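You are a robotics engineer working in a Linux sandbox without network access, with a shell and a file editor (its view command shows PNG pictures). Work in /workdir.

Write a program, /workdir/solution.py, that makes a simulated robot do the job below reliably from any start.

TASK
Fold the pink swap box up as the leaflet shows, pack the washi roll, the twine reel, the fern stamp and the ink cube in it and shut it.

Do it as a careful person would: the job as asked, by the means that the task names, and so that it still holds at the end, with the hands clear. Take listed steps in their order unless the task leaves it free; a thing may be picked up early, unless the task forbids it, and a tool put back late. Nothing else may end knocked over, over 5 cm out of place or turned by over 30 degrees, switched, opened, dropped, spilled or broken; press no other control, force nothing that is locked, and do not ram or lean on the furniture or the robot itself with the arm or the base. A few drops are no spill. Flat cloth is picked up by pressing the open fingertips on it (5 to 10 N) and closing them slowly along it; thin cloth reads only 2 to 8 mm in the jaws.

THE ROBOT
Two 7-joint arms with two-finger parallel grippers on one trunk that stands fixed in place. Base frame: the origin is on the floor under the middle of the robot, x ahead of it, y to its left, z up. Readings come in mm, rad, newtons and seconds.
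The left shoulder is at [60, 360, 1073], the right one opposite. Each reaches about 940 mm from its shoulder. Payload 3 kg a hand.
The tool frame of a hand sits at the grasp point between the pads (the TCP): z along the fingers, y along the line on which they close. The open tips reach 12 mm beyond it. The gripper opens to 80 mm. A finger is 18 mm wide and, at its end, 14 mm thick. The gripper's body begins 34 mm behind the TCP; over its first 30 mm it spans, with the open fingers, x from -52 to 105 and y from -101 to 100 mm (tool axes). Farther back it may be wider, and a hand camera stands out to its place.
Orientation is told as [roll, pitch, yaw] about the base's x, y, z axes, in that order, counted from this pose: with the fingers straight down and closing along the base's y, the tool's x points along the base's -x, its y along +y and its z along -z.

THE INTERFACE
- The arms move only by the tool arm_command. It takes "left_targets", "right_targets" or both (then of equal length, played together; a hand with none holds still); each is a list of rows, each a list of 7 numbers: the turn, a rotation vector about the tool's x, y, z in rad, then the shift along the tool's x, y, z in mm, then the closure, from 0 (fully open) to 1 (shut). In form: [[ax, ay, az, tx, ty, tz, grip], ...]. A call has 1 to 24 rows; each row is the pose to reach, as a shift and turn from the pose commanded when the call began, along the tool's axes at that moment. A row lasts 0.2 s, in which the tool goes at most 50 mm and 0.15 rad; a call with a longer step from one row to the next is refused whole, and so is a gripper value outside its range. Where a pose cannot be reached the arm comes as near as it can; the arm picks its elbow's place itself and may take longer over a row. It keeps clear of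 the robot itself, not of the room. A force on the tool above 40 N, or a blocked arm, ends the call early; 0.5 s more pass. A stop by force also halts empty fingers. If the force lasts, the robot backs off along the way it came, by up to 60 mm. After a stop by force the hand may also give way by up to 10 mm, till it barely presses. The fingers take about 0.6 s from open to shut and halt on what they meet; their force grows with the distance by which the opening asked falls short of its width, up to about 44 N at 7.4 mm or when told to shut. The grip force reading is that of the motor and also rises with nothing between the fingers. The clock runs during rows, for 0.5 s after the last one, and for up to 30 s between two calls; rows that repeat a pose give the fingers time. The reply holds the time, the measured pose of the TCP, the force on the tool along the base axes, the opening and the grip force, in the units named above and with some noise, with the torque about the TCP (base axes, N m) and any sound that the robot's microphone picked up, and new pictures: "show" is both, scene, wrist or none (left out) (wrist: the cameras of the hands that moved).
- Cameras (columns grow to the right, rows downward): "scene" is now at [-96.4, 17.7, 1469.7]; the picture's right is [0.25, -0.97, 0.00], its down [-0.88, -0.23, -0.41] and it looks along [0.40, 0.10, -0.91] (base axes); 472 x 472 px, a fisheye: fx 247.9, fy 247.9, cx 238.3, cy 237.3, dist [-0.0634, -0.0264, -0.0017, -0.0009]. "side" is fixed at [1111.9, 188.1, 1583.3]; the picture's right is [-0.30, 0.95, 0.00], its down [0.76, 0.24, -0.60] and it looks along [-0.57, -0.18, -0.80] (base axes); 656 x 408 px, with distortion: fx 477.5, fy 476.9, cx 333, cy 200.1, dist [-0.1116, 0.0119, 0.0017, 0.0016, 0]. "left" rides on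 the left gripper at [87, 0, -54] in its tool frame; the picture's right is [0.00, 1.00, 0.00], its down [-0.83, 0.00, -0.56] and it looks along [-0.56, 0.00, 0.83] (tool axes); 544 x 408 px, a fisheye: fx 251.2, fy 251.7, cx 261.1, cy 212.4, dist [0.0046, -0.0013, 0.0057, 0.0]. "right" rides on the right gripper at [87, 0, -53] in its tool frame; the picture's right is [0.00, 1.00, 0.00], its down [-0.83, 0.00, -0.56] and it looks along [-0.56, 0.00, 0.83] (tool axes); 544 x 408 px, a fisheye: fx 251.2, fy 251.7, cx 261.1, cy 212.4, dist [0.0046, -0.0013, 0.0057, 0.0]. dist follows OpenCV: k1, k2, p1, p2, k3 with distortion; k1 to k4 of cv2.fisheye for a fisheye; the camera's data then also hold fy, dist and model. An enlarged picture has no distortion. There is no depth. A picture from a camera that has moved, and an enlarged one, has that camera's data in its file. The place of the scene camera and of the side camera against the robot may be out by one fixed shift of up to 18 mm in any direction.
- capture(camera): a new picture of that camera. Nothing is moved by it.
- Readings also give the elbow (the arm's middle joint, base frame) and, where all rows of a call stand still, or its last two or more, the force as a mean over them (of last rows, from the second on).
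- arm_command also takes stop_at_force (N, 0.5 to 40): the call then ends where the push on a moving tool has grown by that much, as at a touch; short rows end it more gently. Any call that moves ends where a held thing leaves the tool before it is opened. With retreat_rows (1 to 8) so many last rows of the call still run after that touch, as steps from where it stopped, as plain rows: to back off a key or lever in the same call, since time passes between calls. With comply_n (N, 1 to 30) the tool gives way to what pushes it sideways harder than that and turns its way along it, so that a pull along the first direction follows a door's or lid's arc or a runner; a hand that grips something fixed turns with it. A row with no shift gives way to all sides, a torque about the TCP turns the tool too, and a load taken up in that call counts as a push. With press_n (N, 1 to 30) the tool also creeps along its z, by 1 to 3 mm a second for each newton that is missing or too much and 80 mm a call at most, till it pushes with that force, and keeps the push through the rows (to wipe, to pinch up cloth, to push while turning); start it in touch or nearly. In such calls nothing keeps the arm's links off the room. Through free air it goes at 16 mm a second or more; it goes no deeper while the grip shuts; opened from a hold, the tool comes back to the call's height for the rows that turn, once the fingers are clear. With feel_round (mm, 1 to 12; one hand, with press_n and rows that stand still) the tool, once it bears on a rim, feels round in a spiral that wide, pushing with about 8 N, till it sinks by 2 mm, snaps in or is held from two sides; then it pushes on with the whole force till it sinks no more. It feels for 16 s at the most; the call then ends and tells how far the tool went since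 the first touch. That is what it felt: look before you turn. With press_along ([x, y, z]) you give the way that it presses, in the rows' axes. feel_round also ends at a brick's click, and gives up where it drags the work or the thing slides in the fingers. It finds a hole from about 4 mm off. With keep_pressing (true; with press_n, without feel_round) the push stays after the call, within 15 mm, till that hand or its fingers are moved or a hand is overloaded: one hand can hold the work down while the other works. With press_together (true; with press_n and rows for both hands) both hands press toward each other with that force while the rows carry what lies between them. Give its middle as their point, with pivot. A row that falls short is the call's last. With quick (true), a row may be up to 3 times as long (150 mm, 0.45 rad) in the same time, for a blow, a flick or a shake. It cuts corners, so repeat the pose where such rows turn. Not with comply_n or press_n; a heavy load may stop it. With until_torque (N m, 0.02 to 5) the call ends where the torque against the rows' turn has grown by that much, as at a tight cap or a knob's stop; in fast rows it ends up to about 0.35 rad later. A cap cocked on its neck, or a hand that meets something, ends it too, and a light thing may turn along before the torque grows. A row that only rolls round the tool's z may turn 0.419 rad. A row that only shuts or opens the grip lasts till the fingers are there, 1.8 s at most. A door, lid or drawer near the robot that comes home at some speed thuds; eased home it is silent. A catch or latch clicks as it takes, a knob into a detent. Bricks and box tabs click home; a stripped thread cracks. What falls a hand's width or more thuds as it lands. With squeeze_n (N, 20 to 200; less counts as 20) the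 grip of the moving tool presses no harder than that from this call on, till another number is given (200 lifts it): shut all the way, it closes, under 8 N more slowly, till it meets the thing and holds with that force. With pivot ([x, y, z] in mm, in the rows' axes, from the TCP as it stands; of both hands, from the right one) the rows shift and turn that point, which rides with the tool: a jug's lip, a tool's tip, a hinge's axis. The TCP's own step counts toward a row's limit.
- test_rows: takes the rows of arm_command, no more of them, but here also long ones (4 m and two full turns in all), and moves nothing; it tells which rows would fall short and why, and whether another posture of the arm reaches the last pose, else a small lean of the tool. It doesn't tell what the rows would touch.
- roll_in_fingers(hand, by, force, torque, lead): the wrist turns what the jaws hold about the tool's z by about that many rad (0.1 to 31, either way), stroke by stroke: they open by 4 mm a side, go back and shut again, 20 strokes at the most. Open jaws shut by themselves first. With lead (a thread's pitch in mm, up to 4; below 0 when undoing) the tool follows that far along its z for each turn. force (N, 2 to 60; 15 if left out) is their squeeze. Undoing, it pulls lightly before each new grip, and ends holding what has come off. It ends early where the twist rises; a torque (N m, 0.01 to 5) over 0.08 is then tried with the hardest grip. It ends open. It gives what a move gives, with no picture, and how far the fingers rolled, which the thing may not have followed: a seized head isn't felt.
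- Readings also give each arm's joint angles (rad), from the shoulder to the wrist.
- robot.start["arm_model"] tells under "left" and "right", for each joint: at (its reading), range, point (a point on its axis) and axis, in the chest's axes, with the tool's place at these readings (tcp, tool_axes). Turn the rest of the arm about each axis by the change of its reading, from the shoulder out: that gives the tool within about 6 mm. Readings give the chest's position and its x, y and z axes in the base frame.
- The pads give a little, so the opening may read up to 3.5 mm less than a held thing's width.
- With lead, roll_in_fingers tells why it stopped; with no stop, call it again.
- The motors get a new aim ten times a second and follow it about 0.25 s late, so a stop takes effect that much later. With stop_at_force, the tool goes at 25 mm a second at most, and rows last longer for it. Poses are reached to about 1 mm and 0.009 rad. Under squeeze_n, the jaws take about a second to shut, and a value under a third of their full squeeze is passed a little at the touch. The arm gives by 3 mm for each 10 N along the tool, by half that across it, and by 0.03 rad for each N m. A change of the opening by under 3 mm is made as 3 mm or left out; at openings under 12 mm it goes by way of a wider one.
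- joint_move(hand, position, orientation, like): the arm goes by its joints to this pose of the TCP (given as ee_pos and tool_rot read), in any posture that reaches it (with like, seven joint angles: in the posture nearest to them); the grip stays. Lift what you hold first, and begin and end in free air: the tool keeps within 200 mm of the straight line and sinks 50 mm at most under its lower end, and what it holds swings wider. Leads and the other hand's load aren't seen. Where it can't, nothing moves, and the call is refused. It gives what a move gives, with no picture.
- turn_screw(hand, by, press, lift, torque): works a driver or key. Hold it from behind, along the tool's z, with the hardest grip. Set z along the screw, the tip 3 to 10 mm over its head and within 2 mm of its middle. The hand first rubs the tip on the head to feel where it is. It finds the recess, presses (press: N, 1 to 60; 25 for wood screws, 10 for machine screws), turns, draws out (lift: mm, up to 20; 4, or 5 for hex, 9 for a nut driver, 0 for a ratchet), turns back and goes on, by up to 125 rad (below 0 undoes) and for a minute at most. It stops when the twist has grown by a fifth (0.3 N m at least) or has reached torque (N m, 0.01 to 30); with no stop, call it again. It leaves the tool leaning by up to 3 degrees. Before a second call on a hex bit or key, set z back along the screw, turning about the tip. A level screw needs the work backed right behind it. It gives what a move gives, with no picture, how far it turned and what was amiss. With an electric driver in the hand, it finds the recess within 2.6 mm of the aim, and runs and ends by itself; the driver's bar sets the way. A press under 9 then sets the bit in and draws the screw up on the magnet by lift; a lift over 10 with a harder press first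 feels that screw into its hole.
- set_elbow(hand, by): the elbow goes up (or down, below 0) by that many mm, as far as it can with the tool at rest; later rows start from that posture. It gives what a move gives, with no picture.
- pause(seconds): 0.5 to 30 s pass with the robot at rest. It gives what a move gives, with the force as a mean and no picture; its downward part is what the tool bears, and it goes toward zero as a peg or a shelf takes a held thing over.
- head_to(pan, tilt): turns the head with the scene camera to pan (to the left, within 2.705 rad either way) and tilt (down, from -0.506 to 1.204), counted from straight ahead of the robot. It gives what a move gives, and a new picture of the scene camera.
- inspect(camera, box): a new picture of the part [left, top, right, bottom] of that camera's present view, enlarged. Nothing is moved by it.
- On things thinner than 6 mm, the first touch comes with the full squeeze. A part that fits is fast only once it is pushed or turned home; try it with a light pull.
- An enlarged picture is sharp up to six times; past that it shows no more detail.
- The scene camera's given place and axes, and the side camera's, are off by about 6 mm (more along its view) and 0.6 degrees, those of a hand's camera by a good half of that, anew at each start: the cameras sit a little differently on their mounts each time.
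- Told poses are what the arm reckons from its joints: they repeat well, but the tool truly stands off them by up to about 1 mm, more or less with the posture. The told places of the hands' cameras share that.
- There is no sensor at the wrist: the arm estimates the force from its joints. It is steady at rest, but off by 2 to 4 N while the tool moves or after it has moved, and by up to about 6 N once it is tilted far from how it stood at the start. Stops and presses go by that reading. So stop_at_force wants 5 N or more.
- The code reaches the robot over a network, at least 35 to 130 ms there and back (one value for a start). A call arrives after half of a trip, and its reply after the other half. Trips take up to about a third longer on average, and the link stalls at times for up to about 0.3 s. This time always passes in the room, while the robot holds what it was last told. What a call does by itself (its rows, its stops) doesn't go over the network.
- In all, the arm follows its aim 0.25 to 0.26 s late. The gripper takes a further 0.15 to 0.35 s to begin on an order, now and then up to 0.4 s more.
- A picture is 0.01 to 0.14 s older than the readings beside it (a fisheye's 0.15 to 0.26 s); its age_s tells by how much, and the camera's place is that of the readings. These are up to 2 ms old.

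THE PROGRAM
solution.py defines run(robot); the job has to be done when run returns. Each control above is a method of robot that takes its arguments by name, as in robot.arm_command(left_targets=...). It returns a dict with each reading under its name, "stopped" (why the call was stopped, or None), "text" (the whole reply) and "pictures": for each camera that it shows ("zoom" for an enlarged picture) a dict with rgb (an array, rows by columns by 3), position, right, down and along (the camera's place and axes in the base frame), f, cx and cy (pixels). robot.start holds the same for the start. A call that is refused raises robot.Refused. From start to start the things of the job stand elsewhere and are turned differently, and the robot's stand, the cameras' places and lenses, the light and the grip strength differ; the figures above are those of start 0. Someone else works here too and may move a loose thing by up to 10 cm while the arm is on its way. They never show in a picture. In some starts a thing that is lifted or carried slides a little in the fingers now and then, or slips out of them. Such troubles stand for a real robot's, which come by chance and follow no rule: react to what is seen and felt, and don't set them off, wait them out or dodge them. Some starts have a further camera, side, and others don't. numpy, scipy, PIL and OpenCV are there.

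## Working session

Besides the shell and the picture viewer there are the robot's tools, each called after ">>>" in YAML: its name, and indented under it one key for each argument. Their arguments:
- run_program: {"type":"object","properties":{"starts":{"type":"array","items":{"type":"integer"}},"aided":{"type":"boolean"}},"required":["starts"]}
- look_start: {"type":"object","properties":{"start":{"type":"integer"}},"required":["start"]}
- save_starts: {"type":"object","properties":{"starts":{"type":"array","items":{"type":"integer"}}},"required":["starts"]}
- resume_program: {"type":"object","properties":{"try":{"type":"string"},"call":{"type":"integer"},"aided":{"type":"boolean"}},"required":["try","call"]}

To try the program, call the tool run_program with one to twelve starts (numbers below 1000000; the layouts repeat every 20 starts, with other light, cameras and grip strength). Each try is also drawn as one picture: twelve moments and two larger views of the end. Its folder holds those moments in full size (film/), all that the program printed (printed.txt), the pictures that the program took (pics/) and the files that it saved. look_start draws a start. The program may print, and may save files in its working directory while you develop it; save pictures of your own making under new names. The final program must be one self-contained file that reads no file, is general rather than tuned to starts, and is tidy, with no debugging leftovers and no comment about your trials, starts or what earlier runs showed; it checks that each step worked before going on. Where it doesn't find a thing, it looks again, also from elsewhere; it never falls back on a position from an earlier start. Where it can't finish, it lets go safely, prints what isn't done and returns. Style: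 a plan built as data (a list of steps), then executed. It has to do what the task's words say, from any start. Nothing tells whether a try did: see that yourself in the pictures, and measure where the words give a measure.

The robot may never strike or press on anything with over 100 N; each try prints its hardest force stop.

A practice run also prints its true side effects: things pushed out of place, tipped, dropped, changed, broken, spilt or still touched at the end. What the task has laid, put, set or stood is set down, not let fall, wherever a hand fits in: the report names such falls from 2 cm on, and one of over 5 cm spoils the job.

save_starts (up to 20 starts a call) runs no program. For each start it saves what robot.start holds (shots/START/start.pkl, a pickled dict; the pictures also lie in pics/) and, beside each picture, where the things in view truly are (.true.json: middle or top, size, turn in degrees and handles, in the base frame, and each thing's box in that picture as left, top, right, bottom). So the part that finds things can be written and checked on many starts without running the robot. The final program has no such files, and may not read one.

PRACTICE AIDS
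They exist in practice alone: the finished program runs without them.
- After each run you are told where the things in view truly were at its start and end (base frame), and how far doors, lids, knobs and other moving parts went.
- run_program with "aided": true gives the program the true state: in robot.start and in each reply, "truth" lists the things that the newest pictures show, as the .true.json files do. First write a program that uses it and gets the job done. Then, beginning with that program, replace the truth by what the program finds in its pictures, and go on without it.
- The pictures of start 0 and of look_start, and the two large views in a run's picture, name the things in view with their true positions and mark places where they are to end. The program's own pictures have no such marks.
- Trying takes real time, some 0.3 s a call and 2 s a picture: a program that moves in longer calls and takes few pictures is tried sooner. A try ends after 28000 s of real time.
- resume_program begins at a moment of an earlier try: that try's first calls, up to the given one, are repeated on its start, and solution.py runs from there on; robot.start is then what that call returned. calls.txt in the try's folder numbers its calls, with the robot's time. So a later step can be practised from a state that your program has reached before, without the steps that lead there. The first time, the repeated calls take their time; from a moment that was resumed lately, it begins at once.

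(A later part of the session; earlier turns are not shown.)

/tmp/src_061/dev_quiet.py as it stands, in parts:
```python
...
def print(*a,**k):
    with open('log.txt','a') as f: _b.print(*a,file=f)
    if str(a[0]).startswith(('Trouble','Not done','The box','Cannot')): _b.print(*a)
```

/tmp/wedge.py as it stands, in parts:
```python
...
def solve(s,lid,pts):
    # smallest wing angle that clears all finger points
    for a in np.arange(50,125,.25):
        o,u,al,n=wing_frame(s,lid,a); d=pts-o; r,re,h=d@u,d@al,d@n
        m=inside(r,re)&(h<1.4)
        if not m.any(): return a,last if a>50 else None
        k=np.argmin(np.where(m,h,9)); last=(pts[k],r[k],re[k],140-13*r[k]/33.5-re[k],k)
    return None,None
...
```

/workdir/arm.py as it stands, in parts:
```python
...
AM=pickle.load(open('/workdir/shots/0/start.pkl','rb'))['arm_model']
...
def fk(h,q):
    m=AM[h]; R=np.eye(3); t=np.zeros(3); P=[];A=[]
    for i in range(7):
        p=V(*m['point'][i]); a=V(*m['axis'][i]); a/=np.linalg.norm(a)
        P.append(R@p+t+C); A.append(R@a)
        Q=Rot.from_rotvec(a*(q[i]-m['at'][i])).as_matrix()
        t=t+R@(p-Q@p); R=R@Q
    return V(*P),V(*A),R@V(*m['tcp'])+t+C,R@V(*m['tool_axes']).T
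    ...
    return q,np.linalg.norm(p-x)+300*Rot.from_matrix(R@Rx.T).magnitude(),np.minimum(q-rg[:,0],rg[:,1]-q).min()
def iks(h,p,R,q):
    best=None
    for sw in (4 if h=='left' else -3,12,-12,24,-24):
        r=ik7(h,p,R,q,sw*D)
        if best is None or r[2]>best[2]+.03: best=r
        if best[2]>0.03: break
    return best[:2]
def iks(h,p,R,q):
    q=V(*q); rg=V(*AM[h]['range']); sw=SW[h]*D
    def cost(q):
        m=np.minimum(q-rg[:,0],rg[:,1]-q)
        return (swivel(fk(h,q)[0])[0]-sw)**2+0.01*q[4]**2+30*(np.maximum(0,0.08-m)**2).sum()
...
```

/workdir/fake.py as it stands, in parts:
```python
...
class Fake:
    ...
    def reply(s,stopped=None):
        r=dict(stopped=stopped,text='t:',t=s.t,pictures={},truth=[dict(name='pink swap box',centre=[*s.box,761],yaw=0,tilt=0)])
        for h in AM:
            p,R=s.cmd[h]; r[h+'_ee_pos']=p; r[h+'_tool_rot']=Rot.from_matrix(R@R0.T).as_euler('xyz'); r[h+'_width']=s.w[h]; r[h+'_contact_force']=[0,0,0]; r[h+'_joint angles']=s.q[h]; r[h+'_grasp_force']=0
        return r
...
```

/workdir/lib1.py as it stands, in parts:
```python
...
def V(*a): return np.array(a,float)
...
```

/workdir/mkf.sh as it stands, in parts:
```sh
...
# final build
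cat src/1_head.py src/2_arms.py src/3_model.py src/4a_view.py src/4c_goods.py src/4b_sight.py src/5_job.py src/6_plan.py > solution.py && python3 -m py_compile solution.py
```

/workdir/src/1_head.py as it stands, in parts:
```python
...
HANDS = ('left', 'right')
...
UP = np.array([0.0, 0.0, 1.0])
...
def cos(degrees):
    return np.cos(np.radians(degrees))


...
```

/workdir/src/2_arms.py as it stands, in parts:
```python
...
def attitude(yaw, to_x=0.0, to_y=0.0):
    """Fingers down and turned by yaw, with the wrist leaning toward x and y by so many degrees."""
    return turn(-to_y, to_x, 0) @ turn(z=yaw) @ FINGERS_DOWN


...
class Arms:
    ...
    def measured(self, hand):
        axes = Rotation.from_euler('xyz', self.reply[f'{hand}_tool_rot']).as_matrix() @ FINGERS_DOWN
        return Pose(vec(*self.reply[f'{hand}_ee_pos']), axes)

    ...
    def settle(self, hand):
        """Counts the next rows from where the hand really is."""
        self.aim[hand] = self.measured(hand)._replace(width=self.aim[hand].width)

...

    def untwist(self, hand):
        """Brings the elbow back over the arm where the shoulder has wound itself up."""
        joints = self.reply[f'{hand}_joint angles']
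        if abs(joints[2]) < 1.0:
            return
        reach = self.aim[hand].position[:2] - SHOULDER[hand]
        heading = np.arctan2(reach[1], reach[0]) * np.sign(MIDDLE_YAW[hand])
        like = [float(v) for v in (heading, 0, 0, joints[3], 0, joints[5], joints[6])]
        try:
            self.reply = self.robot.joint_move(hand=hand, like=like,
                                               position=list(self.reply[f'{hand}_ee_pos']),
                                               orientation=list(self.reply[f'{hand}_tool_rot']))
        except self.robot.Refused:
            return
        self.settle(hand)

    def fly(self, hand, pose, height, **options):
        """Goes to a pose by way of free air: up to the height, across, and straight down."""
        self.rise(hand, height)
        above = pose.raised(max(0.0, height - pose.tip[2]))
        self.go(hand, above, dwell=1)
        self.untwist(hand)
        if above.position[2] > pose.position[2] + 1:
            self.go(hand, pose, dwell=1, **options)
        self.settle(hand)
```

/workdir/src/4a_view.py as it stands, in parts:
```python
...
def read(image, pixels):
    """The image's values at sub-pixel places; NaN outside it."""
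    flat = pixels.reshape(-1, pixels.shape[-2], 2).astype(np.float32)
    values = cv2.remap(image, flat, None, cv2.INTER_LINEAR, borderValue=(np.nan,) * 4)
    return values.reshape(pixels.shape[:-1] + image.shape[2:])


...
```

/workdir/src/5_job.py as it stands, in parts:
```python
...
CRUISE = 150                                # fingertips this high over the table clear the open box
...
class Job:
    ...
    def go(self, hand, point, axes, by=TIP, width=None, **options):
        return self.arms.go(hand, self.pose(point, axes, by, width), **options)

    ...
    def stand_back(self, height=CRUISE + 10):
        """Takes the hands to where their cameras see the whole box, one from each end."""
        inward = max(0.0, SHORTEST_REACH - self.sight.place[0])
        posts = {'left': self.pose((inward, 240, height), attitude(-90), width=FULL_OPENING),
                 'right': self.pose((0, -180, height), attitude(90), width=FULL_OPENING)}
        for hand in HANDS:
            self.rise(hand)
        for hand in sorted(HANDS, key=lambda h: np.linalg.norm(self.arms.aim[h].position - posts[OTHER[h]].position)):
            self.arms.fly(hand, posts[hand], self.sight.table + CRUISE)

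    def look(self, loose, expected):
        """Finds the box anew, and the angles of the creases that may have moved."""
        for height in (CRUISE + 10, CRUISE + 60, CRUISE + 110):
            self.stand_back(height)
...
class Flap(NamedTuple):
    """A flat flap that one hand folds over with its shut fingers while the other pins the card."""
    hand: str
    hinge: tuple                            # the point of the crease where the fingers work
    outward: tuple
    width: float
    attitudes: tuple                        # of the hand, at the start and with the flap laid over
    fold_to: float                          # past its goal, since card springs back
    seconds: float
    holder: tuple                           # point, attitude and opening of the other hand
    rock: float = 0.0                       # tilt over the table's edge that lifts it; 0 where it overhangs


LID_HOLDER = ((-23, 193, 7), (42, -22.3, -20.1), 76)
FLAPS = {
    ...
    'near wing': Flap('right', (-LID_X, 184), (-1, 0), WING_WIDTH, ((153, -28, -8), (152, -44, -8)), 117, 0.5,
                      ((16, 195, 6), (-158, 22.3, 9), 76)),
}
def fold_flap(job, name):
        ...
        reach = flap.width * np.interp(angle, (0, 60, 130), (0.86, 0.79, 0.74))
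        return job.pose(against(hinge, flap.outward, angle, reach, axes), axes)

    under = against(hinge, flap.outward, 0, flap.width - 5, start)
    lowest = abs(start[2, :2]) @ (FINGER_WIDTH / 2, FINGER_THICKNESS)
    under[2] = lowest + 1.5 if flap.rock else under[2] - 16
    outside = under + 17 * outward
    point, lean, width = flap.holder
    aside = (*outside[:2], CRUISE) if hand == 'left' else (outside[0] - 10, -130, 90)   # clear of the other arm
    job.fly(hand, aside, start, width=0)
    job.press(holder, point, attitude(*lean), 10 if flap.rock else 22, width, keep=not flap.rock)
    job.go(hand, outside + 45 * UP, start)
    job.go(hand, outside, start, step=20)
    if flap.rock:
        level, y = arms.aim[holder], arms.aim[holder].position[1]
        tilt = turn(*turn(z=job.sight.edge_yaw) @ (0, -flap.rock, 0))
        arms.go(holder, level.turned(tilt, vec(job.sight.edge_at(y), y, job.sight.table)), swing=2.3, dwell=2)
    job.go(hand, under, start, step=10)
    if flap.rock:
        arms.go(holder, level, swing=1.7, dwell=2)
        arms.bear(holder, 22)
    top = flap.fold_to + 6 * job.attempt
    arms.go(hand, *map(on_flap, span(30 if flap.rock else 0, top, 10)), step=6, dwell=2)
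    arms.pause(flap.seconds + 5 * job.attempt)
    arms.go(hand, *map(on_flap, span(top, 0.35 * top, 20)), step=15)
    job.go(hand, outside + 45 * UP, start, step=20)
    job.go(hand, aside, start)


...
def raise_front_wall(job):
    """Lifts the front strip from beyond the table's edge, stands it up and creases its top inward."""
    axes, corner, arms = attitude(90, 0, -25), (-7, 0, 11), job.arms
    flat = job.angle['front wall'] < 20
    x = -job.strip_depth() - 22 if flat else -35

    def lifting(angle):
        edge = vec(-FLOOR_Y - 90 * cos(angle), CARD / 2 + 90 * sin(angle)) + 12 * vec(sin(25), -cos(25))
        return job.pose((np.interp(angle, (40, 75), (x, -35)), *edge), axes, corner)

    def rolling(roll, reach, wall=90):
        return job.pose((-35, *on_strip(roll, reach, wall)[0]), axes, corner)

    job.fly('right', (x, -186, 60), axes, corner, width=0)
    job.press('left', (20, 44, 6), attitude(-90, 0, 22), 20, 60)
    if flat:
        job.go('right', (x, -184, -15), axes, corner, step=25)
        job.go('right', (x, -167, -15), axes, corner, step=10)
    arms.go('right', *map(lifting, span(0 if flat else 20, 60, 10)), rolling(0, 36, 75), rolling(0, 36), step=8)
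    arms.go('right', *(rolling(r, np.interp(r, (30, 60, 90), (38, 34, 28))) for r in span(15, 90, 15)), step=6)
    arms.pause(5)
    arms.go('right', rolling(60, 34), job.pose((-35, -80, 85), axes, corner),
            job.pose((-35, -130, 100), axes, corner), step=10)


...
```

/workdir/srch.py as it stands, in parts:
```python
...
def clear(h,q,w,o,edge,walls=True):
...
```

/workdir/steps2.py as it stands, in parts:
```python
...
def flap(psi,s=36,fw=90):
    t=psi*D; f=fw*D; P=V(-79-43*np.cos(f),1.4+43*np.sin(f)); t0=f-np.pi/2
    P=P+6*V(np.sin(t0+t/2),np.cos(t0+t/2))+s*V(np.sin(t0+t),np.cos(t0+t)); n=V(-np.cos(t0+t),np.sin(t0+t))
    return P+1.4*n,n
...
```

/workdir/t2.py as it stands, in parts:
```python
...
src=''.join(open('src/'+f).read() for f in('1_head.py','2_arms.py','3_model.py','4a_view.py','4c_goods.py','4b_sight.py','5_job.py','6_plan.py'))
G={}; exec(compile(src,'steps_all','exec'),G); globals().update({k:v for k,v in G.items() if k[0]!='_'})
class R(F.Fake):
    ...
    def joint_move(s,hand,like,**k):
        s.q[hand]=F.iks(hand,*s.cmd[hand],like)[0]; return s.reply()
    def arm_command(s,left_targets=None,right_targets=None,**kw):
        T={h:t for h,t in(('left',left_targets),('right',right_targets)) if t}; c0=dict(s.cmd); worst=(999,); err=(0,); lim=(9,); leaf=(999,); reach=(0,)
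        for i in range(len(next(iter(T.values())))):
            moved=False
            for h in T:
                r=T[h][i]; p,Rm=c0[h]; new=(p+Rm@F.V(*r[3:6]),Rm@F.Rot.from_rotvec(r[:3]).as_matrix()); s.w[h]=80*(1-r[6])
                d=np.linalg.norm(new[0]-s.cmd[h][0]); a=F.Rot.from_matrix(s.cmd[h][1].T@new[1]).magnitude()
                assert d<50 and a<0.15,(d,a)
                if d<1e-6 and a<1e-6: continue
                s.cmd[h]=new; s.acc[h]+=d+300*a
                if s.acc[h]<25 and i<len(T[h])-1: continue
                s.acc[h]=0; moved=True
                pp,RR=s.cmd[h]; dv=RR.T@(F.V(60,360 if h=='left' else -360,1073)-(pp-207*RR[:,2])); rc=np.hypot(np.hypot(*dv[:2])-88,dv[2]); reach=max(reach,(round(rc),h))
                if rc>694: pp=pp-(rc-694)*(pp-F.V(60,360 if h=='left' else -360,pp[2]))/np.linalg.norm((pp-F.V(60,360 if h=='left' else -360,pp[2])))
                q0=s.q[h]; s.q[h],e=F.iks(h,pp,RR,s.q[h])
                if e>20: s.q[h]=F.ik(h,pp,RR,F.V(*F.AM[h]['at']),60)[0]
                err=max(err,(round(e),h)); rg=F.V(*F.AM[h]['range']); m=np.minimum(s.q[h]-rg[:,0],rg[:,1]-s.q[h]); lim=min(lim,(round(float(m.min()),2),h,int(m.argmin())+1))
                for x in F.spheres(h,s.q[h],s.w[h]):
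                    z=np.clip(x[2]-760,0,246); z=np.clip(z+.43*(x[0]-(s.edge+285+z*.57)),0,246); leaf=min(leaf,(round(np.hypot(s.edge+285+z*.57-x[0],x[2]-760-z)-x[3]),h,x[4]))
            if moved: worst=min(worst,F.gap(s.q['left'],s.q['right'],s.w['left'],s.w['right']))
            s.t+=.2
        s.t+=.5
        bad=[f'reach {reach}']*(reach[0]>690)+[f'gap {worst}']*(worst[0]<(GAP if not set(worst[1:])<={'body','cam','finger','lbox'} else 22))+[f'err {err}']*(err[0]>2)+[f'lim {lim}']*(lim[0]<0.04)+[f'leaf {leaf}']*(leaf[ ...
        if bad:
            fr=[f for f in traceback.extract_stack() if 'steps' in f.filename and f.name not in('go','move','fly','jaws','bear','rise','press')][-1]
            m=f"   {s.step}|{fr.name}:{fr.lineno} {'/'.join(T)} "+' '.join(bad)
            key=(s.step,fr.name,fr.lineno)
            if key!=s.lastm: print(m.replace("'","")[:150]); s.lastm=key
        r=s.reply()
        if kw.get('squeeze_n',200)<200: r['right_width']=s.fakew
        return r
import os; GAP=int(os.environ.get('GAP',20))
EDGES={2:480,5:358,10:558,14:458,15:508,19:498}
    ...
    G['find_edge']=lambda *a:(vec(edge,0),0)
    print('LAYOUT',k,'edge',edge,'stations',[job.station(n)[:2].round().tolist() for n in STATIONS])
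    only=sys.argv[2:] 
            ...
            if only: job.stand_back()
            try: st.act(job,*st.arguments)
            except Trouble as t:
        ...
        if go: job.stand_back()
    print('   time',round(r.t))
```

```bash
cd /workdir; cp -r src /tmp/src_067; python3 - <<'E'
import re
s=open('src/2_arms.py').read()
old=s[s.index("    def untwist(self, hand):"):s.index("    def fly(self, hand, pose, height")]
new='''    def untwist(self, hand, slack=1.0):
        """Brings the elbow back over the arm where it has swung out by more than slack, and rights a flipped wrist."""
        turning, lifting, swing, elbow, rolling, bending, spin = self.reply[f'{hand}_joint angles']
        flipped = bending < 0 or abs(rolling) > 2.2
        if abs(swing) < slack and not flipped:
            return
        wrist = (0, 0.7, spin + rolling) if flipped else (rolling, bending, spin)
        like = [float(v) for v in (turning + swing, lifting * np.cos(swing), 0, elbow, *wrist)]
        position = self.measured(hand).position + (60 * UP if flipped else 0)
        try:
            self.reply = self.robot.joint_move(hand=hand, position=position.tolist(), like=like,
                                               orientation=list(self.reply[f'{hand}_tool_rot']))
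        except self.robot.Refused:
            return
        self.settle(hand)

'''
s=s.replace(old,new); open('src/2_arms.py','w').write(s)
s=open('src/5_job.py').read()
s=s.replace("""            self.arms.fly(hand, posts[hand], self.sight.table + CRUISE)

""","""            self.arms.fly(hand, posts[hand], self.sight.table + CRUISE)
        for hand in HANDS:
            self.arms.untwist(hand, 0.15)

""")
open('src/5_job.py','w').write(s)
a=open('arm.py').read()
a+='''
def iks(h,p,R,q):
    q=V(*q); rg=V(*AM[h]['range'])
    for it in range(40):
        P,A,x,Rx=fk(h,q); e=np.r_[(p-x)/300,Rot.from_matrix(R@Rx.T).as_rotvec()]
        if abs(e).max()<3e-4: break
        J=np.r_[np.cross(A,x-P).T/300,A.T]; d=J.T@np.linalg.solve(J@J.T+1e-4*np.eye(6),e)
        q=np.clip(q+d*min(1,0.1/(abs(d).max()+1e-9)),rg[:,0],rg[:,1])
    P,A,x,Rx=fk(h,q)
    return q,np.linalg.norm(p-x)+300*Rot.from_matrix(R@Rx.T).magnitude()
'''
open('arm.py','w').write(a)
t=open('t2.py').read()
t=t.replace("worst=(999,); err=(0,);","worst=(999,); bend=(9,); err=(0,);")
t=t.replace("                err=max(err,(round(e),h));","                bend=min(bend,(round(float(s.q[h][5]),2),round(float(s.q[h][4]),2),round(float(s.q[h][2]),2),h))\n                err=max(err,(round(e),h));")
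t=t.replace("bad=[f'reach {reach}']","bad=[f'bend {bend}']*(bend[0]<BEND)+[f'reach {reach}']")
t=t.replace("import os; GAP=","import os; BEND=float(os.environ.get('BEND',.2)); GAP=")
t=t.replace("if key!=s.lastm: print(m.replace(\"'\",\"\")[:150]); s.lastm=key","if key!=s.lastm: print(m.replace(\"'\",\"\")[:150]); s.lastm=key")
open('t2.py','w').write(t)
E
python3 - <<'E'
from arm import *
np.set_printoptions(precision=2,suppress=True)
for like,res,h in (([0.66,-0.06,0.0,2.63,0.0,0.5,-0.71],[1.192,-0.056,-0.372,2.641,0.909,0.351,-1.569],'right'),([0.16,-0.13,0.0,2.66,0.0,0.56,-1.32],[0.742,-0.11,-0.476,2.649,0.602,0.574,-1.829],'left'),([0.74,0.14,0.0,2.32,0.0,0.7,-0.81],[0.766,0.112,-0.026,2.325,0.0,0.7,-0.82],'right')):
    print(iks(h,*fk(h,res)[2:],like)[0],res)
E
(time GAP=48 python3 t2.py 11,5 ) 2>&1 | cut -c1-170
```

```text
[ 0.85 -0.05 -0.03  2.64  0.94  0.36 -1.59] [1.192, -0.056, -0.372, 2.641, 0.909, 0.351, -1.569]
[ 0.34 -0.1  -0.06  2.64  0.67  0.6  -1.87] [0.742, -0.11, -0.476, 2.649, 0.602, 0.574, -1.829]
[ 0.74  0.11 -0.    2.32 -0.    0.7  -0.82] [0.766, 0.112, -0.026, 2.325, 0.0, 0.7, -0.82]
LAYOUT 11 edge 391.0 stations [[431.0, 170.0], [480.0, 170.0], [433.0, 60.0], [473.0, 60.0], [520.0, 60.0], [520.0, 148.0]]
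   slide the blank into p|drag_blank:1058 left/right bend (0.14, 0.12, -0.05, left)
   slide the blank into p|stand_back:925 left bend (0.18, 0.11, -0.1, left)
   slide the blank into p|drag_blank:1056 left bend (0.17, -0.26, 0.16, left)
   slide the blank into p|drag_blank:1058 left/right bend (0.11, -0.3, 0.11, left)
   slide the blank into p|stand_back:925 left bend (0.18, -0.24, 0.21, left)
   fold the far side up|fold_flap:1147 right bend (0.18, 0.42, 0.32, right)
   fold the far side up|fold_flap:1153 right bend (-0.05, 0.41, 0.27, right)
   fold the far side up|fold_flap:1156 right bend (-0.09, 0.41, 0.24, right)
   fold the far side up|stand_back:925 right bend (0.12, 0.41, 0.33, right)
   bring the back ears wi|drag_blank:1056 left bend (0.15, -0.36, 0.2, left)
   bring the back ears wi|drag_blank:1058 left/right bend (0.17, -0.37, 0.18, left)
   fold the back ears in|pin_end:917 right bend (0.16, 0.64, 0.41, right)
   fold the back ears in|fold_ears:1183 left bend (0.07, -0.16, 0.05, left)
   fold the back ears in|fold_ears:1185 left bend (0.12, -0.15, 0.07, left)
   fold the back ears in|fold_ears:1187 left bend (0.18, -0.14, 0.08, left)
   fold the back ears in|stand_back:925 right bend (0.19, 0.64, 0.4, right)
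   square the sides|pin_end:917 right bend (0.16, 0.67, 0.39, right)
   square the sides|square_sides:1197 left bend (0.17, -0.22, 0.18, left)
   square the sides|square_sides:1199 left bend (0.18, -0.22, 0.18, left)
   bring the front over t|drag_blank:1058 left/right bend (0.11, -0.36, 0.13, left)
   bring the front over t|stand_back:925 left bend (0.18, -0.28, 0.24, left)
   raise the front wall|raise_front_wall:1229 right bend (0.19, 1.8, 0.18, right)
   raise the front wall|raise_front_wall:1230 right bend (0.18, 1.66, 0.21, right)
   raise the front wall|raise_front_wall:1231 right bend (0.19, 1.09, 0.15, right)
   raise the back wall|raise_back_wall:1342 left bend (0.17, 0.56, 0.29, left)
   raise the back wall|raise_back_wall:1343 left bend (0.17, 0.56, 0.29, left)
   fold the far wing in|fold_flap:1147 right bend (0.07, -0.55, -0.21, right)
   fold the far wing in|fold_flap:1153 right bend (-0.09, -0.55, -0.49, right)
   fold the far wing in|fold_flap:1156 right bend (-0.11, -0.54, -0.57, right)
   fold the far wing in|stand_back:925 right bend (0.02, -0.57, -0.24, right)
   fold the tuck in|fold_flap:1147 right bend (0.05, -0.46, -0.24, right)
   fold the tuck in|fold_flap:1153 right bend (-0.15, -0.39, -0.7, right)
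   fold the tuck in|fold_flap:1156 right bend (-0.11, -0.43, -0.56, right)
   fold the tuck in|stand_back:925 right bend (0.01, -0.48, -0.26, right)
   fold the near wing in|fold_flap:1146 right bend (0.1, -1.15, 0.53, right)
   fold the near wing in|stand_back:925 right bend (0.08, -1.11, 0.58, right)
   fold the near wing in|stand_back:927 right bend (0.1, -0.92, 0.47, right)
   bring the lid over, wi|guide_wings_in:1497 right bend (-0.05, 0.61, -0.52, right)
   bring the lid over, wi|guide_wings_in:1498 right bend (-0.01, 0.62, -0.71, right)
   bring the lid over, wi|guide_wings_in:1503 left/right bend (0.15, 0.69, -0.95, right)
   bring the lid over, wi|release:1481 left/right bend (0.16, 0.68, -0.92, right)
   bring the lid over, wi|release:1482 right bend (0.18, 0.65, -0.96, right)
   trouble bring the lid over, wings inside the box slipped out from between the fingers
   time 886
LAYOUT 5 edge 351 stations [[391.0, 170.0], [473.0, 170.0], [393.0, 60.0], [433.0, 60.0], [481.0, 60.0], [481.0, 148.0]]
   slide the blank into p|drag_blank:1058 left/right bend (0.07, -0.21, 0.05, left)
   slide the blank into p|stand_back:925 left bend (0.12, -0.17, 0.14, left)
   slide the blank into p|drag_blank:1056 left bend (0.1, -0.29, 0.13, left)
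   slide the blank into p|drag_blank:1058 left/right bend (0.04, -0.34, 0.05, left)
   slide the blank into p|stand_back:925 left bend (0.12, -0.25, 0.2, left)
   fold the far side up|fold_flap:1147 right bend (0.15, 0.59, 0.27, right)
   fold the far side up|fold_flap:1153 right bend (-0.1, 0.62, 0.29, right)
   fold the far side up|fold_flap:1156 right bend (-0.14, 0.62, 0.27, right)
   fold the far side up|stand_back:925 right bend (0.08, 0.61, 0.31, right)
   bring the back ears wi|drag_blank:1056 left bend (0.09, -0.41, 0.16, left)
   bring the back ears wi|drag_blank:1058 left/right bend (0.1, -0.42, 0.14, left)
   fold the back ears in|pin_end:917 right bend (0.19, 0.83, 0.32, right)
   fold the back ears in|fold_ears:1183 left leaf (20, left, body)
   fold the back ears in|fold_ears:1185 left bend (0.11, -0.16, 0.07, left)
   fold the back ears in|fold_ears:1187 left bend (0.17, -0.15, 0.08, left)
   square the sides|pin_end:917 right bend (0.18, 0.87, 0.31, right)
   square the sides|square_sides:1197 left bend (0.16, -0.23, 0.19, left)
   square the sides|square_sides:1199 left bend (0.17, -0.23, 0.19, left)
   bring the front over t|drag_blank:1056 left bend (0.19, -0.35, 0.19, left)
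   bring the front over t|drag_blank:1058 left/right bend (0.06, -0.43, 0.09, left)
   bring the front over t|stand_back:925 left bend (0.14, -0.32, 0.26, left)
   bring the front over t|drag_blank:1056 left bend (0.12, -0.47, 0.22, left)
   bring the front over t|drag_blank:1058 left/right bend (0.06, -0.55, 0.11, left)
   bring the front over t|stand_back:925 left bend (0.13, -0.4, 0.33, left)
   roll the front wall ov|lock_front_wall:1264 right bend (0.19, 1.03, 0.16, right)
   raise the back wall|raise_back_wall:1342 left bend (0.13, 0.77, 0.36, left)
   raise the back wall|raise_back_wall:1343 left bend (0.13, 0.77, 0.36, left)
   fold the far wing in|fold_flap:1147 right bend (0.1, -0.83, -0.18, right)
   fold the far wing in|fold_flap:1153 right bend (-0.06, -0.92, -0.52, right)
   fold the far wing in|fold_flap:1156 right bend (-0.08, -0.92, -0.61, right)
   fold the far wing in|stand_back:925 right bend (0.05, -0.87, -0.23, right)
   fold the tuck in|fold_flap:1147 right bend (0.07, -0.71, -0.24, right)
   fold the tuck in|fold_flap:1153 right bend (-0.13, -0.71, -0.77, right)
   fold the tuck in|fold_flap:1156 right bend (-0.1, -0.74, -0.63, right)
   fold the tuck in|stand_back:925 right bend (0.02, -0.75, -0.28, right)
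   fold the near wing in|fold_flap:1146 right bend (0.08, -0.86, 0.61, right)
   fold the near wing in|fold_flap:1148 right bend (-0.21, -0.95, 1.66, right)
   fold the near wing in|fold_flap:1163 right bend (-0.3, -1.07, 1.5, right)
   fold the near wing in|stand_back:925 right bend (-0.05, -1.19, 1.07, right)
   fold the near wing in|stand_back:927 right bend (0.12, -0.81, 0.45, right)
   pack the washi roll|pack:1412 right bend (0.15, 0.23, -0.14, right)
   pack the fern stamp|pack:1412 right bend (0.18, 0.15, -0.1, right)
   bring the lid over, wi|guide_wings_in:1497 right bend (-0.07, 0.8, -0.29, right)
   bring the lid over, wi|guide_wings_in:1498 right bend (-0.01, 0.76, -0.85, right)
   bring the lid over, wi|guide_wings_in:1503 left/right bend (0.19, 0.81, -1.04, right)
   bring the lid over, wi|release:1481 left/right bend (0.19, 0.81, -1.01, right)
   trouble bring the lid over, wings inside the box slipped out from between the fingers
   time 916

real	0m13.107s
user	0m12.803s
sys	0m0.075s
```

```bash
cd /workdir; sed -i 's/flipped = bending < 0 or abs(rolling) > 2.2/flipped = abs(rolling) > 2.0/' src/2_arms.py; python3 - <<'E'
t=open('t2.py').read()
t=t.replace("bend=min(bend,(round(float(s.q[h][5]),2),","bend=min(bend,(round(float(max(s.q[h][5],0)+0.4*max(np.cos(s.q[h][4]),0) if abs(s.q[h][4])<2 else 0),2),round(float(s.q[h][5]),2),")
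t=t.replace("s.q[hand]=F.iks(hand,*s.cmd[hand],like)[0]","j=RNG.uniform(-.15,.15)*NOISE; s.cmd[hand]=(F.V(*k['position']),s.cmd[hand][1]); s.q[hand]=F.iks(hand,*s.cmd[hand],F.V(*like)+(j,0,-j,0,0,0,0))[0]")
t=t.replace("import os; BEND","import os; NOISE=float(os.environ.get('NOISE',0)); RNG=np.random.default_rng(int(os.environ.get('SEED',0))); BEND")
t=t.replace("r=s.reply()\n        if kw","r=s.reply(); s.n=getattr(s,'n',0)+1\n        if kw")
t=t.replace("            try: st.act(job,*st.arguments)","            job.attempt=int(st.act is guide_wings_in)\n            try: st.act(job,*st.arguments)")
open('t2.py','w').write(t)
E
(GAP=48 python3 t2.py 0,1,2,3,4,5,6,7,8,9 > /tmp/k1.txt & GAP=48 python3 t2.py 10,11,12,13,14,15,16,17,18,19 > /tmp/k2.txt; wait); cat /tmp/k1.txt /tmp/k2.txt | grep -v '^   time' | sed 's/stations.*//' | cut -c1-150
```

```text
LAYOUT 0 edge 491.0 
   fold the near wing in|fold_flap:1146 right bend (0.15, 0.15, -1.63, 0.35, right)
   fold the near wing in|stand_back:925 right bend (0.15, 0.15, -1.63, 0.35, right)
LAYOUT 1 edge 401.0 
   slide the blank into p|drag_blank:1056 right leaf (23, right, body)
   fold the near wing in|fold_flap:1146 right bend (0.17, 0.17, -1.6, 0.39, right)
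   fold the near wing in|stand_back:925 right bend (0.16, 0.16, -1.61, 0.41, right)
LAYOUT 2 edge 473 
LAYOUT 3 edge 551.0 
   fold the far side up|fold_flap:1146 left reach (693, left)
   fold the far side up|fold_flap:1149 left reach (693, left)
   fold the far side up|fold_flap:1163 left reach (693, left)
   fold the near wing in|fold_flap:1146 right bend (0.12, 0.12, -1.75, -0.01, right)
   fold the near wing in|fold_flap:1148 right bend (0.16, 0.16, -1.64, 0.02, right)
   fold the near wing in|fold_flap:1163 right bend (0.12, 0.12, -1.75, -0.03, right)
   fold the near wing in|stand_back:925 right bend (0.14, 0.11, -1.51, -0.04, right)
LAYOUT 4 edge 451.0 
LAYOUT 5 edge 351 
   fold the back ears in|fold_ears:1183 left leaf (20, left, body)
   fold the near wing in|fold_flap:1163 right bend (0.19, -0.3, -1.07, 1.5, right)
   fold the near wing in|stand_back:925 right bend (0.15, -0.05, -1.19, 1.07, right)
LAYOUT 6 edge 351.0 
   fold the back ears in|fold_ears:1183 left leaf (20, left, body)
   raise the front wall|raise_front_wall:1230 right bend (0.19, 0.19, 1.66, 0.07, right)
   fold the near wing in|fold_flap:1146 right bend (0.18, 0.11, -1.4, 0.84, right)
   fold the near wing in|stand_back:925 right bend (0.17, 0.09, -1.37, 0.92, right)
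LAYOUT 7 edge 393.0 
   fold the near wing in|fold_flap:1146 right bend (0.14, 0.14, -1.59, 0.64, right)
   fold the near wing in|stand_back:925 right bend (0.13, 0.13, -1.59, 0.68, right)
LAYOUT 8 edge 501.0 
   fold the near wing in|fold_flap:1146 right bend (0.15, 0.15, -1.62, 0.28, right)
   fold the near wing in|fold_flap:1163 right bend (0.19, 0.19, -1.85, 0.28, right)
   fold the near wing in|stand_back:925 right bend (0.15, 0.15, -1.62, 0.27, right)
LAYOUT 9 edge 401.0 
   fold the near wing in|fold_flap:1146 right bend (0.15, 0.15, -1.6, 0.56, right)
   fold the near wing in|stand_back:925 right bend (0.14, 0.14, -1.6, 0.59, right)
LAYOUT 10 edge 551 
   slide the blank into p|drag_blank:1056 right leaf (21, right, body)
   fold the far side up|fold_flap:1146 left reach (693, left)
   fold the far side up|fold_flap:1149 left reach (693, left)
   fold the far side up|fold_flap:1163 left reach (693, left)
   fold the near wing in|fold_flap:1146 right bend (0.11, 0.11, -1.8, 0.01, right)
   fold the near wing in|fold_flap:1148 right bend (0.16, 0.16, -1.69, 0.04, right)
   fold the near wing in|fold_flap:1163 right bend (0.11, 0.11, -1.8, -0.02, right)
   fold the near wing in|stand_back:925 right bend (0.11, 0.1, -1.55, -0.03, right)
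LAYOUT 11 edge 391.0 
   raise the front wall|raise_front_wall:1230 right bend (0.19, 0.19, 1.66, 0.2, right)
   fold the near wing in|fold_flap:1146 right bend (0.13, 0.13, -1.59, 0.67, right)
   fold the near wing in|stand_back:925 right bend (0.13, 0.13, -1.58, 0.71, right)
LAYOUT 12 edge 441.0 
   fold the near wing in|fold_flap:1146 right bend (0.16, 0.16, -1.63, 0.21, right)
   fold the near wing in|fold_flap:1163 right bend (0.19, 0.19, -1.86, 0.21, right)
   fold the near wing in|stand_back:925 right bend (0.16, 0.16, -1.63, 0.2, right)
   pack the twine reel|pack:1412 right leaf (20, right, body)
LAYOUT 13 edge 351.0 
   fold the back ears in|fold_ears:1183 left leaf (20, left, body)
   fold the near wing in|fold_flap:1163 right bend (0.19, -0.3, -1.07, 1.5, right)
   fold the near wing in|stand_back:925 right bend (0.15, -0.05, -1.19, 1.07, right)
LAYOUT 14 edge 451 
LAYOUT 15 edge 501 
   pack the twine reel|set_down:1395 right reach (693, right)
LAYOUT 16 edge 441.0 
   fold the near wing in|fold_flap:1146 right bend (0.16, 0.16, -1.63, 0.21, right)
   fold the near wing in|fold_flap:1163 right bend (0.19, 0.19, -1.86, 0.21, right)
   fold the near wing in|stand_back:925 right bend (0.16, 0.16, -1.63, 0.2, right)
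LAYOUT 17 edge 451.0 
   fold the near wing in|fold_flap:1146 right bend (0.16, 0.16, -1.63, 0.22, right)
   fold the near wing in|fold_flap:1163 right bend (0.19, 0.19, -1.86, 0.23, right)
   fold the near wing in|stand_back:925 right bend (0.16, 0.16, -1.63, 0.22, right)
LAYOUT 18 edge 501.0 
   fold the near wing in|fold_flap:1146 right bend (0.15, 0.15, -1.62, 0.27, right)
   fold the near wing in|fold_flap:1163 right bend (0.19, 0.19, -1.85, 0.28, right)
   fold the near wing in|stand_back:925 right bend (0.15, 0.15, -1.62, 0.27, right)
LAYOUT 19 edge 491 
   fold the near wing in|fold_flap:1146 right bend (0.15, 0.15, -1.63, 0.34, right)
   fold the near wing in|stand_back:925 right bend (0.15, 0.15, -1.63, 0.34, right)
```

```bash
cd /workdir; python3 - <<'E'
s=open('src/2_arms.py').read()
old=s[s.index("    def untwist(self, hand"):s.index("    def fly(self, hand, pose, height")]
new='''    def swing_elbow(self, hand, to=0.0, slack=0.12):
        """Turns the upper arm to an angle in rad, outward from over the arm, and rights a wrist that has flipped."""
        heading, lift, swing, elbow, roll, bend, spin = self.reply[f'{hand}_joint angles']
        flipped = abs(roll) > 2.0
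        if abs(swing - to) < slack and not flipped:
            return
        wrist = (0, 0.7, spin + roll) if flipped else (roll, bend, spin)
        like = [float(v) for v in (heading + swing - to, lift * np.cos(swing), to, elbow, *wrist)]
        position = self.measured(hand).position + 60 * UP * flipped
        try:
            self.reply = self.robot.joint_move(hand=hand, position=position.tolist(), like=like,
                                               orientation=list(self.reply[f'{hand}_tool_rot']))
        except self.robot.Refused:
            return
        self.settle(hand)

'''
s=s.replace(old,new).replace("self.untwist(hand)","self.swing_elbow(hand, slack=1.1)"); open('src/2_arms.py','w').write(s)
s=open('src/5_job.py').read()
s=s.replace("self.arms.untwist(hand, 0.15)","self.arms.swing_elbow(hand)")
s=s.replace("""    job.fly(hand, aside, start, width=0)
""","""    arms.swing_elbow(hand, flap.swing)
    job.fly(hand, aside, start, width=0)
""")
s=s.replace("""where it overhangs

""","""where it overhangs
    swing: float = 0.0                      # of the elbow, to keep the forearm out of line with the leaning hand

""")
s=s.replace("((16, 195, 6), (-158, 22.3, 9), 76)),","((16, 195, 6), (-158, 22.3, 9), 76), swing=0.4),")
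s=s.replace("""    job.fly('right', (x, -186, 60), axes, corner, width=0)
""","""    arms.swing_elbow('right', -0.35)        # keeps the forearm out of line with the leaning hand
    job.fly('right', (x, -186, 60), axes, corner, width=0)
""")
open('src/5_job.py','w').write(s)
t=open('t2.py').read()
t=t.replace("G={}; exec(","import os\nfor pr in filter(None,os.environ.get('SUB','').split(';')):\n    a,b=pr.split('=>'); assert a in src,a; src=src.replace(a,b)\nG={}; exec(")
t=t.replace("        if bad:\n","        S=STAT.setdefault(s.step,[9,999,9]); S[:]=min(S[0],bend[0]),min(S[1],worst[0]),min(S[2],lim[0])\n        if bad and not QUIET:\n")
t=t.replace("import os; NOISE","import os; STAT={}; QUIET=os.environ.get('QUIET'); NOISE")
t=t.replace("    print('LAYOUT'","    STAT.clear()\n    if not QUIET: print('LAYOUT'")
t=t.replace("    print('   time',round(r.t))","    if QUIET: print(f'{k}({edge:.0f}):',*[tuple(v) for n,v in STAT.items() if any(o[:18] in n or o in n for o in QUIET.split(','))],end=' ')\n    else: print('   time',round(r.t))")
open('t2.py','w').write(t)
E
for sw in 0.0 0.25 0.5 0.8 1.05; do echo "swing $sw"; SUB="swing=0.4=>swing=$sw" QUIET='near wing' python3 t2.py 5,6,11,1,12,4,0,3,10 'near wing'; echo; done
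for sw in 0.0 -0.2 -0.35 -0.5 -0.7; do echo "swing $sw"; SUB="'right', -0.35=>'right', $sw" QUIET='raise the front' python3 t2.py 5,6,11,1,12,4,0,3,10 'raise the front'; echo; done
```

```text
swing 0.0
5(351): (0.1, 60, 0.06) 6(351): (0.18, 58, 0.11) 11(391): (0.14, 60, 0.17) 1(401): (0.15, 60, 0.2) 12(441): (0.16, 60, 0.29) 4(451): (0.22, 60, 0.37) 0(491): (0.15, 60, 0.32) 3(551): (0.1, 60, 0.47) 10(551): (0.1, 60, 0.45) 
swing 0.25
5(351): (0.32, 60, 0.02) 6(351): (0.27, 59, 0.07) 11(391): (0.24, 60, 0.11) 1(401): (0.16, 60, 0.1) 12(441): (0.15, 60, 0.27) 4(451): (0.24, 60, 0.36) 0(491): (0.16, 60, 0.31) 3(551): (0.15, 60, 0.47) 10(551): (0.13, 60, 0.45) 
swing 0.5
5(351): (0.38, 60, 0.0) 6(351): (0.37, 59, 0.04) 11(391): (0.36, 60, 0.07) 1(401): (0.34, 60, 0.1) 12(441): (0.19, 60, 0.06) 4(451): (0.25, 60, 0.36) 0(491): (0.17, 60, 0.29) 3(551): (0.18, 60, 0.47) 10(551): (0.15, 60, 0.45) 
swing 0.8
5(351): (0.4, 60, 0.0) 6(351): (0.4, 59, 0.03) 11(391): (0.4, 60, 0.06) 1(401): (0.39, 60, 0.08) 12(441): (0.14, 60, 0.16) 4(451): (0.29, 60, 0.33) 0(491): (0.15, 60, 0.21) 3(551): (0.21, 60, 0.48) 10(551): (0.19, 60, 0.46) 
swing 1.05
5(351): (0.38, 60, 0.0) 6(351): (0.37, 59, 0.04) 11(391): (0.39, 60, 0.06) 1(401): (0.38, 60, 0.08) 12(441): (0.35, 60, 0.15) 4(451): (0.21, 60, 0.28) 0(491): (0.26, 60, 0.1) 3(551): (0.24, 60, 0.48) 10(551): (0.22, 60, 0.46) 
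swing 0.0
5(351): (0.22, 63, 0.22) 6(351): (0.2, 63, 0.21) 11(391): (0.22, 61, 0.34) 1(401): (0.21, 60, 0.36) 12(441): (0.19, 60, 0.4) 4(451): (0.18, 60, 0.45) 0(491): (0.3, 65, 0.48) 3(551): (0.47, 72, 0.5) 10(551): (0.47, 72, 0.5) 
swing -0.2
5(351): (0.28, 63, 0.22) 6(351): (0.26, 63, 0.21) 11(391): (0.28, 61, 0.34) 1(401): (0.28, 60, 0.36) 12(441): (0.26, 60, 0.4) 4(451): (0.25, 60, 0.45) 0(491): (0.35, 65, 0.48) 3(551): (0.48, 72, 0.5) 10(551): (0.48, 72, 0.5) 
swing -0.35
5(351): (0.33, 63, 0.22) 6(351): (0.31, 63, 0.21) 11(391): (0.32, 61, 0.34) 1(401): (0.33, 60, 0.36) 12(441): (0.32, 60, 0.4) 4(451): (0.29, 60, 0.45) 0(491): (0.38, 65, 0.48) 3(551): (0.5, 72, 0.5) 10(551): (0.5, 72, 0.5) 
swing -0.5
5(351): (0.34, 63, 0.22) 6(351): (0.34, 63, 0.21) 11(391): (0.36, 61, 0.34) 1(401): (0.36, 60, 0.36) 12(441): (0.38, 60, 0.4) 4(451): (0.33, 60, 0.45) 0(491): (0.41, 65, 0.48) 3(551): (0.53, 72, 0.5) 10(551): (0.53, 72, 0.5) 
swing -0.7
5(351): (0.0, 63, 0.22) 6(351): (0.39, 63, 0.21) 11(391): (0.42, 61, 0.34) 1(401): (0.43, 60, 0.36) 12(441): (0.43, 60, 0.4) 4(451): (0.39, 60, 0.45) 0(491): (0.46, 65, 0.48) 3(551): (0.56, 72, 0.5) 10(551): (0.56, 72, 0.5) 
```

```bash
cd /workdir; cat >> t2.py <<'E'
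E
python3 - <<'E'
t=open('/workdir/t2.py').read()
t=t.replace("        S=STAT.setdefault","        if os.environ.get('VERB') and os.environ['VERB'] in s.step: print(' '*6,[f.lineno for f in traceback.extract_stack() if 'steps' in f.filename and f.name not in('go','move','fly','jaws','bear','rise','press')][-1],*[h[0]+str(np.round(s.q[h],2).tolist()) for h in T],bend[0],worst[0],lim)\n        S=STAT.setdefault")
open('/workdir/t2.py','w').write(t)
E
for sw in 0.15 0.4; do SUB="swing=0.4=>swing=$sw" VERB='near wing' python3 t2.py 5,12 'near wing' | grep -v ' l\[' | cut -c1-130; done
```

```text
LAYOUT 5 edge 351 stations [[391.0, 170.0], [473.0, 170.0], [393.0, 60.0], [433.0, 60.0], [481.0, 60.0], [481.0, 148.0]]
       927 r[0.44, -0.08, 0.13, 2.57, 0.02, 0.65, -1.01] 1.05 295 (0.43, 'right', 4)
       1148 r[0.21, -0.41, 0.71, 3.0, -0.67, 0.06, -1.08] 0.37 244 (0.03, 'right', 4)
   fold the near wing in|fold_flap:1148 right lim (0.03, right, 4)
       1148 r[-0.56, -0.51, 1.51, 2.97, -0.7, -0.25, -0.91] 0.29 257 (0.05, 'right', 4)
       1150 r[-1.42, -0.76, 2.62, 1.98, -0.41, 0.25, -0.91] 0.31 67 (0.17, 'right', 4)
       1151 r[-1.43, -0.87, 2.63, 1.93, -0.4, 0.19, -0.88] 0.56 77 (0.23, 'right', 3)
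       1156 r[-1.47, -0.88, 2.64, 1.91, -0.4, 0.19, -0.91] 0.56 62 (0.22, 'right', 3)
       1161 r[-1.35, -0.88, 2.47, 1.92, -0.46, 0.21, -0.83] 0.56 60 (0.22, 'right', 3)
       1163 r[-1.48, -0.8, 2.64, 1.94, -0.41, 0.23, -0.94] 0.57 60 (0.22, 'right', 3)
       1164 r[-1.42, -0.76, 2.62, 1.98, -0.42, 0.25, -0.91] 0.61 67 (0.24, 'right', 3)
       1165 r[-0.57, -0.52, 1.51, 2.96, -0.76, -0.26, -0.86] 0.29 85 (0.07, 'right', 4)
       925 r[0.23, -0.4, 0.67, 2.99, -0.76, 0.07, -1.01] 0.27 248 (0.04, 'right', 4)
       927 r[0.52, -0.08, 0.05, 2.57, 0.01, 0.65, -1.0] 0.41 244 (0.06, 'right', 4)
   time 42
LAYOUT 12 edge 441.0 stations [[481.0, 170.0], [481.0, 170.0], [483.0, 60.0], [520.0, 60.0], [523.0, 60.0], [523.0, 148.0]]
       927 r[0.33, 0.12, 0.15, 2.32, -0.03, 0.71, -1.07] 1.11 289 (0.48, 'right', 4)
       1148 r[0.18, -0.13, 0.44, 2.75, -1.29, 0.12, -0.79] 0.23 232 (0.28, 'right', 4)
       1148 r[0.15, 0.11, 0.47, 2.62, -1.86, 0.21, -0.25] 0.16 244 (0.36, 'right', 4)
   fold the near wing in|fold_flap:1148 right bend (0.16, 0.16, -1.63, 0.47, right)
       1150 r[0.59, 0.87, 0.59, 1.75, -1.45, 0.72, -0.55] 0.29 85 (0.49, 'right', 4)
       1151 r[0.63, 0.96, 0.54, 1.7, -1.52, 0.7, -0.49] 0.72 77 (0.77, 'right', 2)
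       1156 r[0.61, 0.98, 0.53, 1.67, -1.52, 0.69, -0.53] 0.71 62 (0.75, 'right', 2)
       1161 r[0.63, 0.9, 0.5, 1.67, -1.59, 0.75, -0.47] 0.74 60 (0.81, 'right', 2)
       1163 r[0.58, 0.91, 0.56, 1.7, -1.46, 0.7, -0.58] 0.74 60 (0.82, 'right', 2)
       1164 r[0.59, 0.86, 0.58, 1.75, -1.45, 0.72, -0.55] 0.77 85 (0.86, 'right', 2)
       1165 r[0.13, 0.11, 0.49, 2.62, -1.86, 0.22, -0.25] 0.22 106 (0.42, 'right', 4)
       925 r[0.15, -0.13, 0.47, 2.75, -1.28, 0.11, -0.79] 0.16 248 (0.29, 'right', 4)
   fold the near wing in|stand_back:925 right bend (0.16, 0.16, -1.63, 0.48, right)
       927 r[0.31, 0.12, 0.17, 2.32, -0.03, 0.71, -1.07] 0.32 234 (0.28, 'right', 4)
   time 42
LAYOUT 5 edge 351 stations [[391.0, 170.0], [473.0, 170.0], [393.0, 60.0], [433.0, 60.0], [481.0, 60.0], [481.0, 148.0]]
       927 r[0.44, -0.08, 0.13, 2.57, 0.02, 0.65, -1.01] 1.05 295 (0.43, 'right', 4)
       1148 r[0.17, -0.45, 0.84, 3.03, -0.32, 0.03, -1.33] 0.41 244 (0.0, 'right', 4)
   fold the near wing in|fold_flap:1148 right lim (0.0, right, 4)
       1148 r[-0.53, -0.45, 1.56, 3.01, -0.35, -0.24, -1.2] 0.37 257 (0.01, 'right', 4)
       1150 r[-1.33, -0.8, 2.55, 1.99, -0.2, 0.23, -1.06] 0.38 67 (0.14, 'right', 4)
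       1151 r[-1.36, -0.9, 2.58, 1.94, -0.19, 0.17, -1.03] 0.56 77 (0.29, 'right', 3)
       1156 r[-1.4, -0.91, 2.59, 1.92, -0.19, 0.17, -1.06] 0.56 62 (0.28, 'right', 3)
       1161 r[-1.28, -0.93, 2.41, 1.93, -0.24, 0.18, -0.99] 0.57 60 (0.29, 'right', 3)
       1163 r[-1.4, -0.83, 2.57, 1.95, -0.21, 0.21, -1.09] 0.58 60 (0.29, 'right', 3)
       1164 r[-1.33, -0.79, 2.55, 1.99, -0.21, 0.23, -1.06] 0.62 67 (0.31, 'right', 3)
       1165 r[-0.53, -0.46, 1.56, 3.0, -0.4, -0.24, -1.16] 0.37 85 (0.03, 'right', 4)
   fold the near wing in|fold_flap:1165 right lim (0.03, right, 4)
       925 r[0.17, -0.44, 0.82, 3.03, -0.39, 0.03, -1.28] 0.37 248 (0.01, 'right', 4)
   fold the near wing in|stand_back:925 right lim (0.01, right, 4)
       927 r[0.26, -0.08, 0.31, 2.57, 0.04, 0.65, -1.03] 0.45 244 (0.03, 'right', 4)
   fold the near wing in|stand_back:927 right lim (0.03, right, 4)
   time 42
LAYOUT 12 edge 441.0 stations [[481.0, 170.0], [481.0, 170.0], [483.0, 60.0], [520.0, 60.0], [523.0, 60.0], [523.0, 148.0]]
       927 r[0.33, 0.12, 0.15, 2.32, -0.03, 0.71, -1.07] 1.11 289 (0.48, 'right', 4)
       1148 r[-0.21, -0.19, 0.84, 2.77, -1.13, 0.04, -0.9] 0.21 232 (0.26, 'right', 4)
       1148 r[-0.41, 0.18, 1.02, 2.63, -1.85, 0.3, -0.31] 0.15 244 (0.36, 'right', 4)
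   fold the near wing in|fold_flap:1148 right bend (0.15, 0.15, -1.63, 1.03, right)
       1150 r[0.38, 1.02, 0.87, 1.75, -1.66, 0.92, -0.54] 0.44 85 (0.47, 'right', 4)
       1151 r[0.42, 1.1, 0.82, 1.7, -1.72, 0.9, -0.5] 0.9 77 (0.62, 'right', 2)
       1156 r[0.41, 1.12, 0.81, 1.67, -1.72, 0.88, -0.54] 0.88 62 (0.61, 'right', 2)
       1161 r[0.42, 1.03, 0.79, 1.68, -1.78, 0.94, -0.49] 0.9 60 (0.66, 'right', 2)
       1163 r[0.37, 1.05, 0.85, 1.7, -1.66, 0.9, -0.58] 0.9 60 (0.67, 'right', 2)
       1164 r[0.38, 1.02, 0.87, 1.75, -1.65, 0.92, -0.54] 0.92 85 (0.71, 'right', 2)
       1165 r[-0.44, 0.19, 1.06, 2.64, -1.85, 0.31, -0.32] 0.31 106 (0.4, 'right', 4)
       925 r[-0.26, -0.2, 0.89, 2.78, -1.09, 0.03, -0.93] 0.15 248 (0.26, 'right', 4)
   fold the near wing in|stand_back:925 right bend (0.15, 0.15, -1.63, 1.09, right)
       927 r[0.09, 0.13, 0.39, 2.32, -0.07, 0.71, -1.04] 0.32 234 (0.26, 'right', 4)
   time 42
```

```bash
cd /workdir; python3 - <<'E'
s=open('src/5_job.py').read()
s=s.replace("""    swing: float = 0.0                      # of the elbow, to keep the forearm out of line with the leaning hand
""","").replace(", swing=0.4),","),")
s=s.replace("""    aside = (*outside[:2], CRUISE) if hand == 'left' else (outside[0] - 10, -130, 90)   # clear of the other arm
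    arms.swing_elbow(hand, flap.swing)
    job.fly(hand, aside, start, width=0)
""","""    aside = (*outside[:2], CRUISE), start   # where the hand waits, clear of the other arm
    if hand == 'right':
        aside = (outside[0] - 20, -130, 90), attitude(flap.attitudes[0][0], -8, 0)
    job.fly(hand, *aside, width=0)
""").replace("    job.go(hand, aside, start)\n","    job.go(hand, *aside)\n")
open('src/5_job.py','w').write(s)
E
for ln in 0 -8 -15; do echo "lean $ln"; SUB="[0][0], -8, 0=>[0][0], $ln, 0" QUIET='near wing,near side' python3 t2.py 5,6,11,1,12,4,0,3,10 'near wing' 'near side'; echo; done
```

```text
lean 0
5(351): (0.54, 26, 0.4) (0.55, 60, 0.21) 6(351): (0.56, 26, 0.4) (0.59, 60, 0.25) 11(391): (0.5, 26, 0.4) (0.55, 60, 0.29) 1(401): (0.49, 26, 0.4) (0.55, 60, 0.31) 12(441): (0.46, 26, 0.4) (0.54, 60, 0.4) 4(451): (0.55, 26, 0.45) (0.65, 60, 0.47) 0(491): (0.45, 26, 0.48) (0.55, 60, 0.43) 3(551): (0.45, 26, 0.5) (0.6, 60, 0.6) 10(551): (0.45, 26, 0.5) (0.57, 60, 0.58) 
lean -8
5(351): (0.57, 26, 0.4) (0.54, 60, 0.16) 6(351): (0.6, 26, 0.4) (0.57, 60, 0.2) 11(391): (0.54, 26, 0.4) (0.54, 60, 0.23) 1(401): (0.53, 26, 0.4) (0.54, 60, 0.26) 12(441): (0.5, 26, 0.4) (0.54, 60, 0.33) 4(451): (0.57, 26, 0.45) (0.62, 60, 0.42) 0(491): (0.47, 26, 0.48) (0.55, 60, 0.36) 3(551): (0.47, 26, 0.5) (0.6, 60, 0.53) 10(551): (0.46, 26, 0.5) (0.57, 60, 0.51) 
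lean -15
5(351): (0.6, 26, 0.39) (0.51, 59, 0.13) 6(351): (0.62, 26, 0.4) (0.54, 60, 0.17) 11(391): (0.57, 26, 0.4) (0.5, 60, 0.2) 1(401): (0.56, 26, 0.4) (0.5, 60, 0.22) 12(441): (0.53, 26, 0.4) (0.5, 60, 0.29) 4(451): (0.59, 26, 0.45) (0.57, 60, 0.38) 0(491): (0.49, 26, 0.48) (0.5, 60, 0.32) 3(551): (0.48, 26, 0.5) (0.55, 60, 0.48) 10(551): (0.48, 26, 0.5) (0.53, 60, 0.46) 
```

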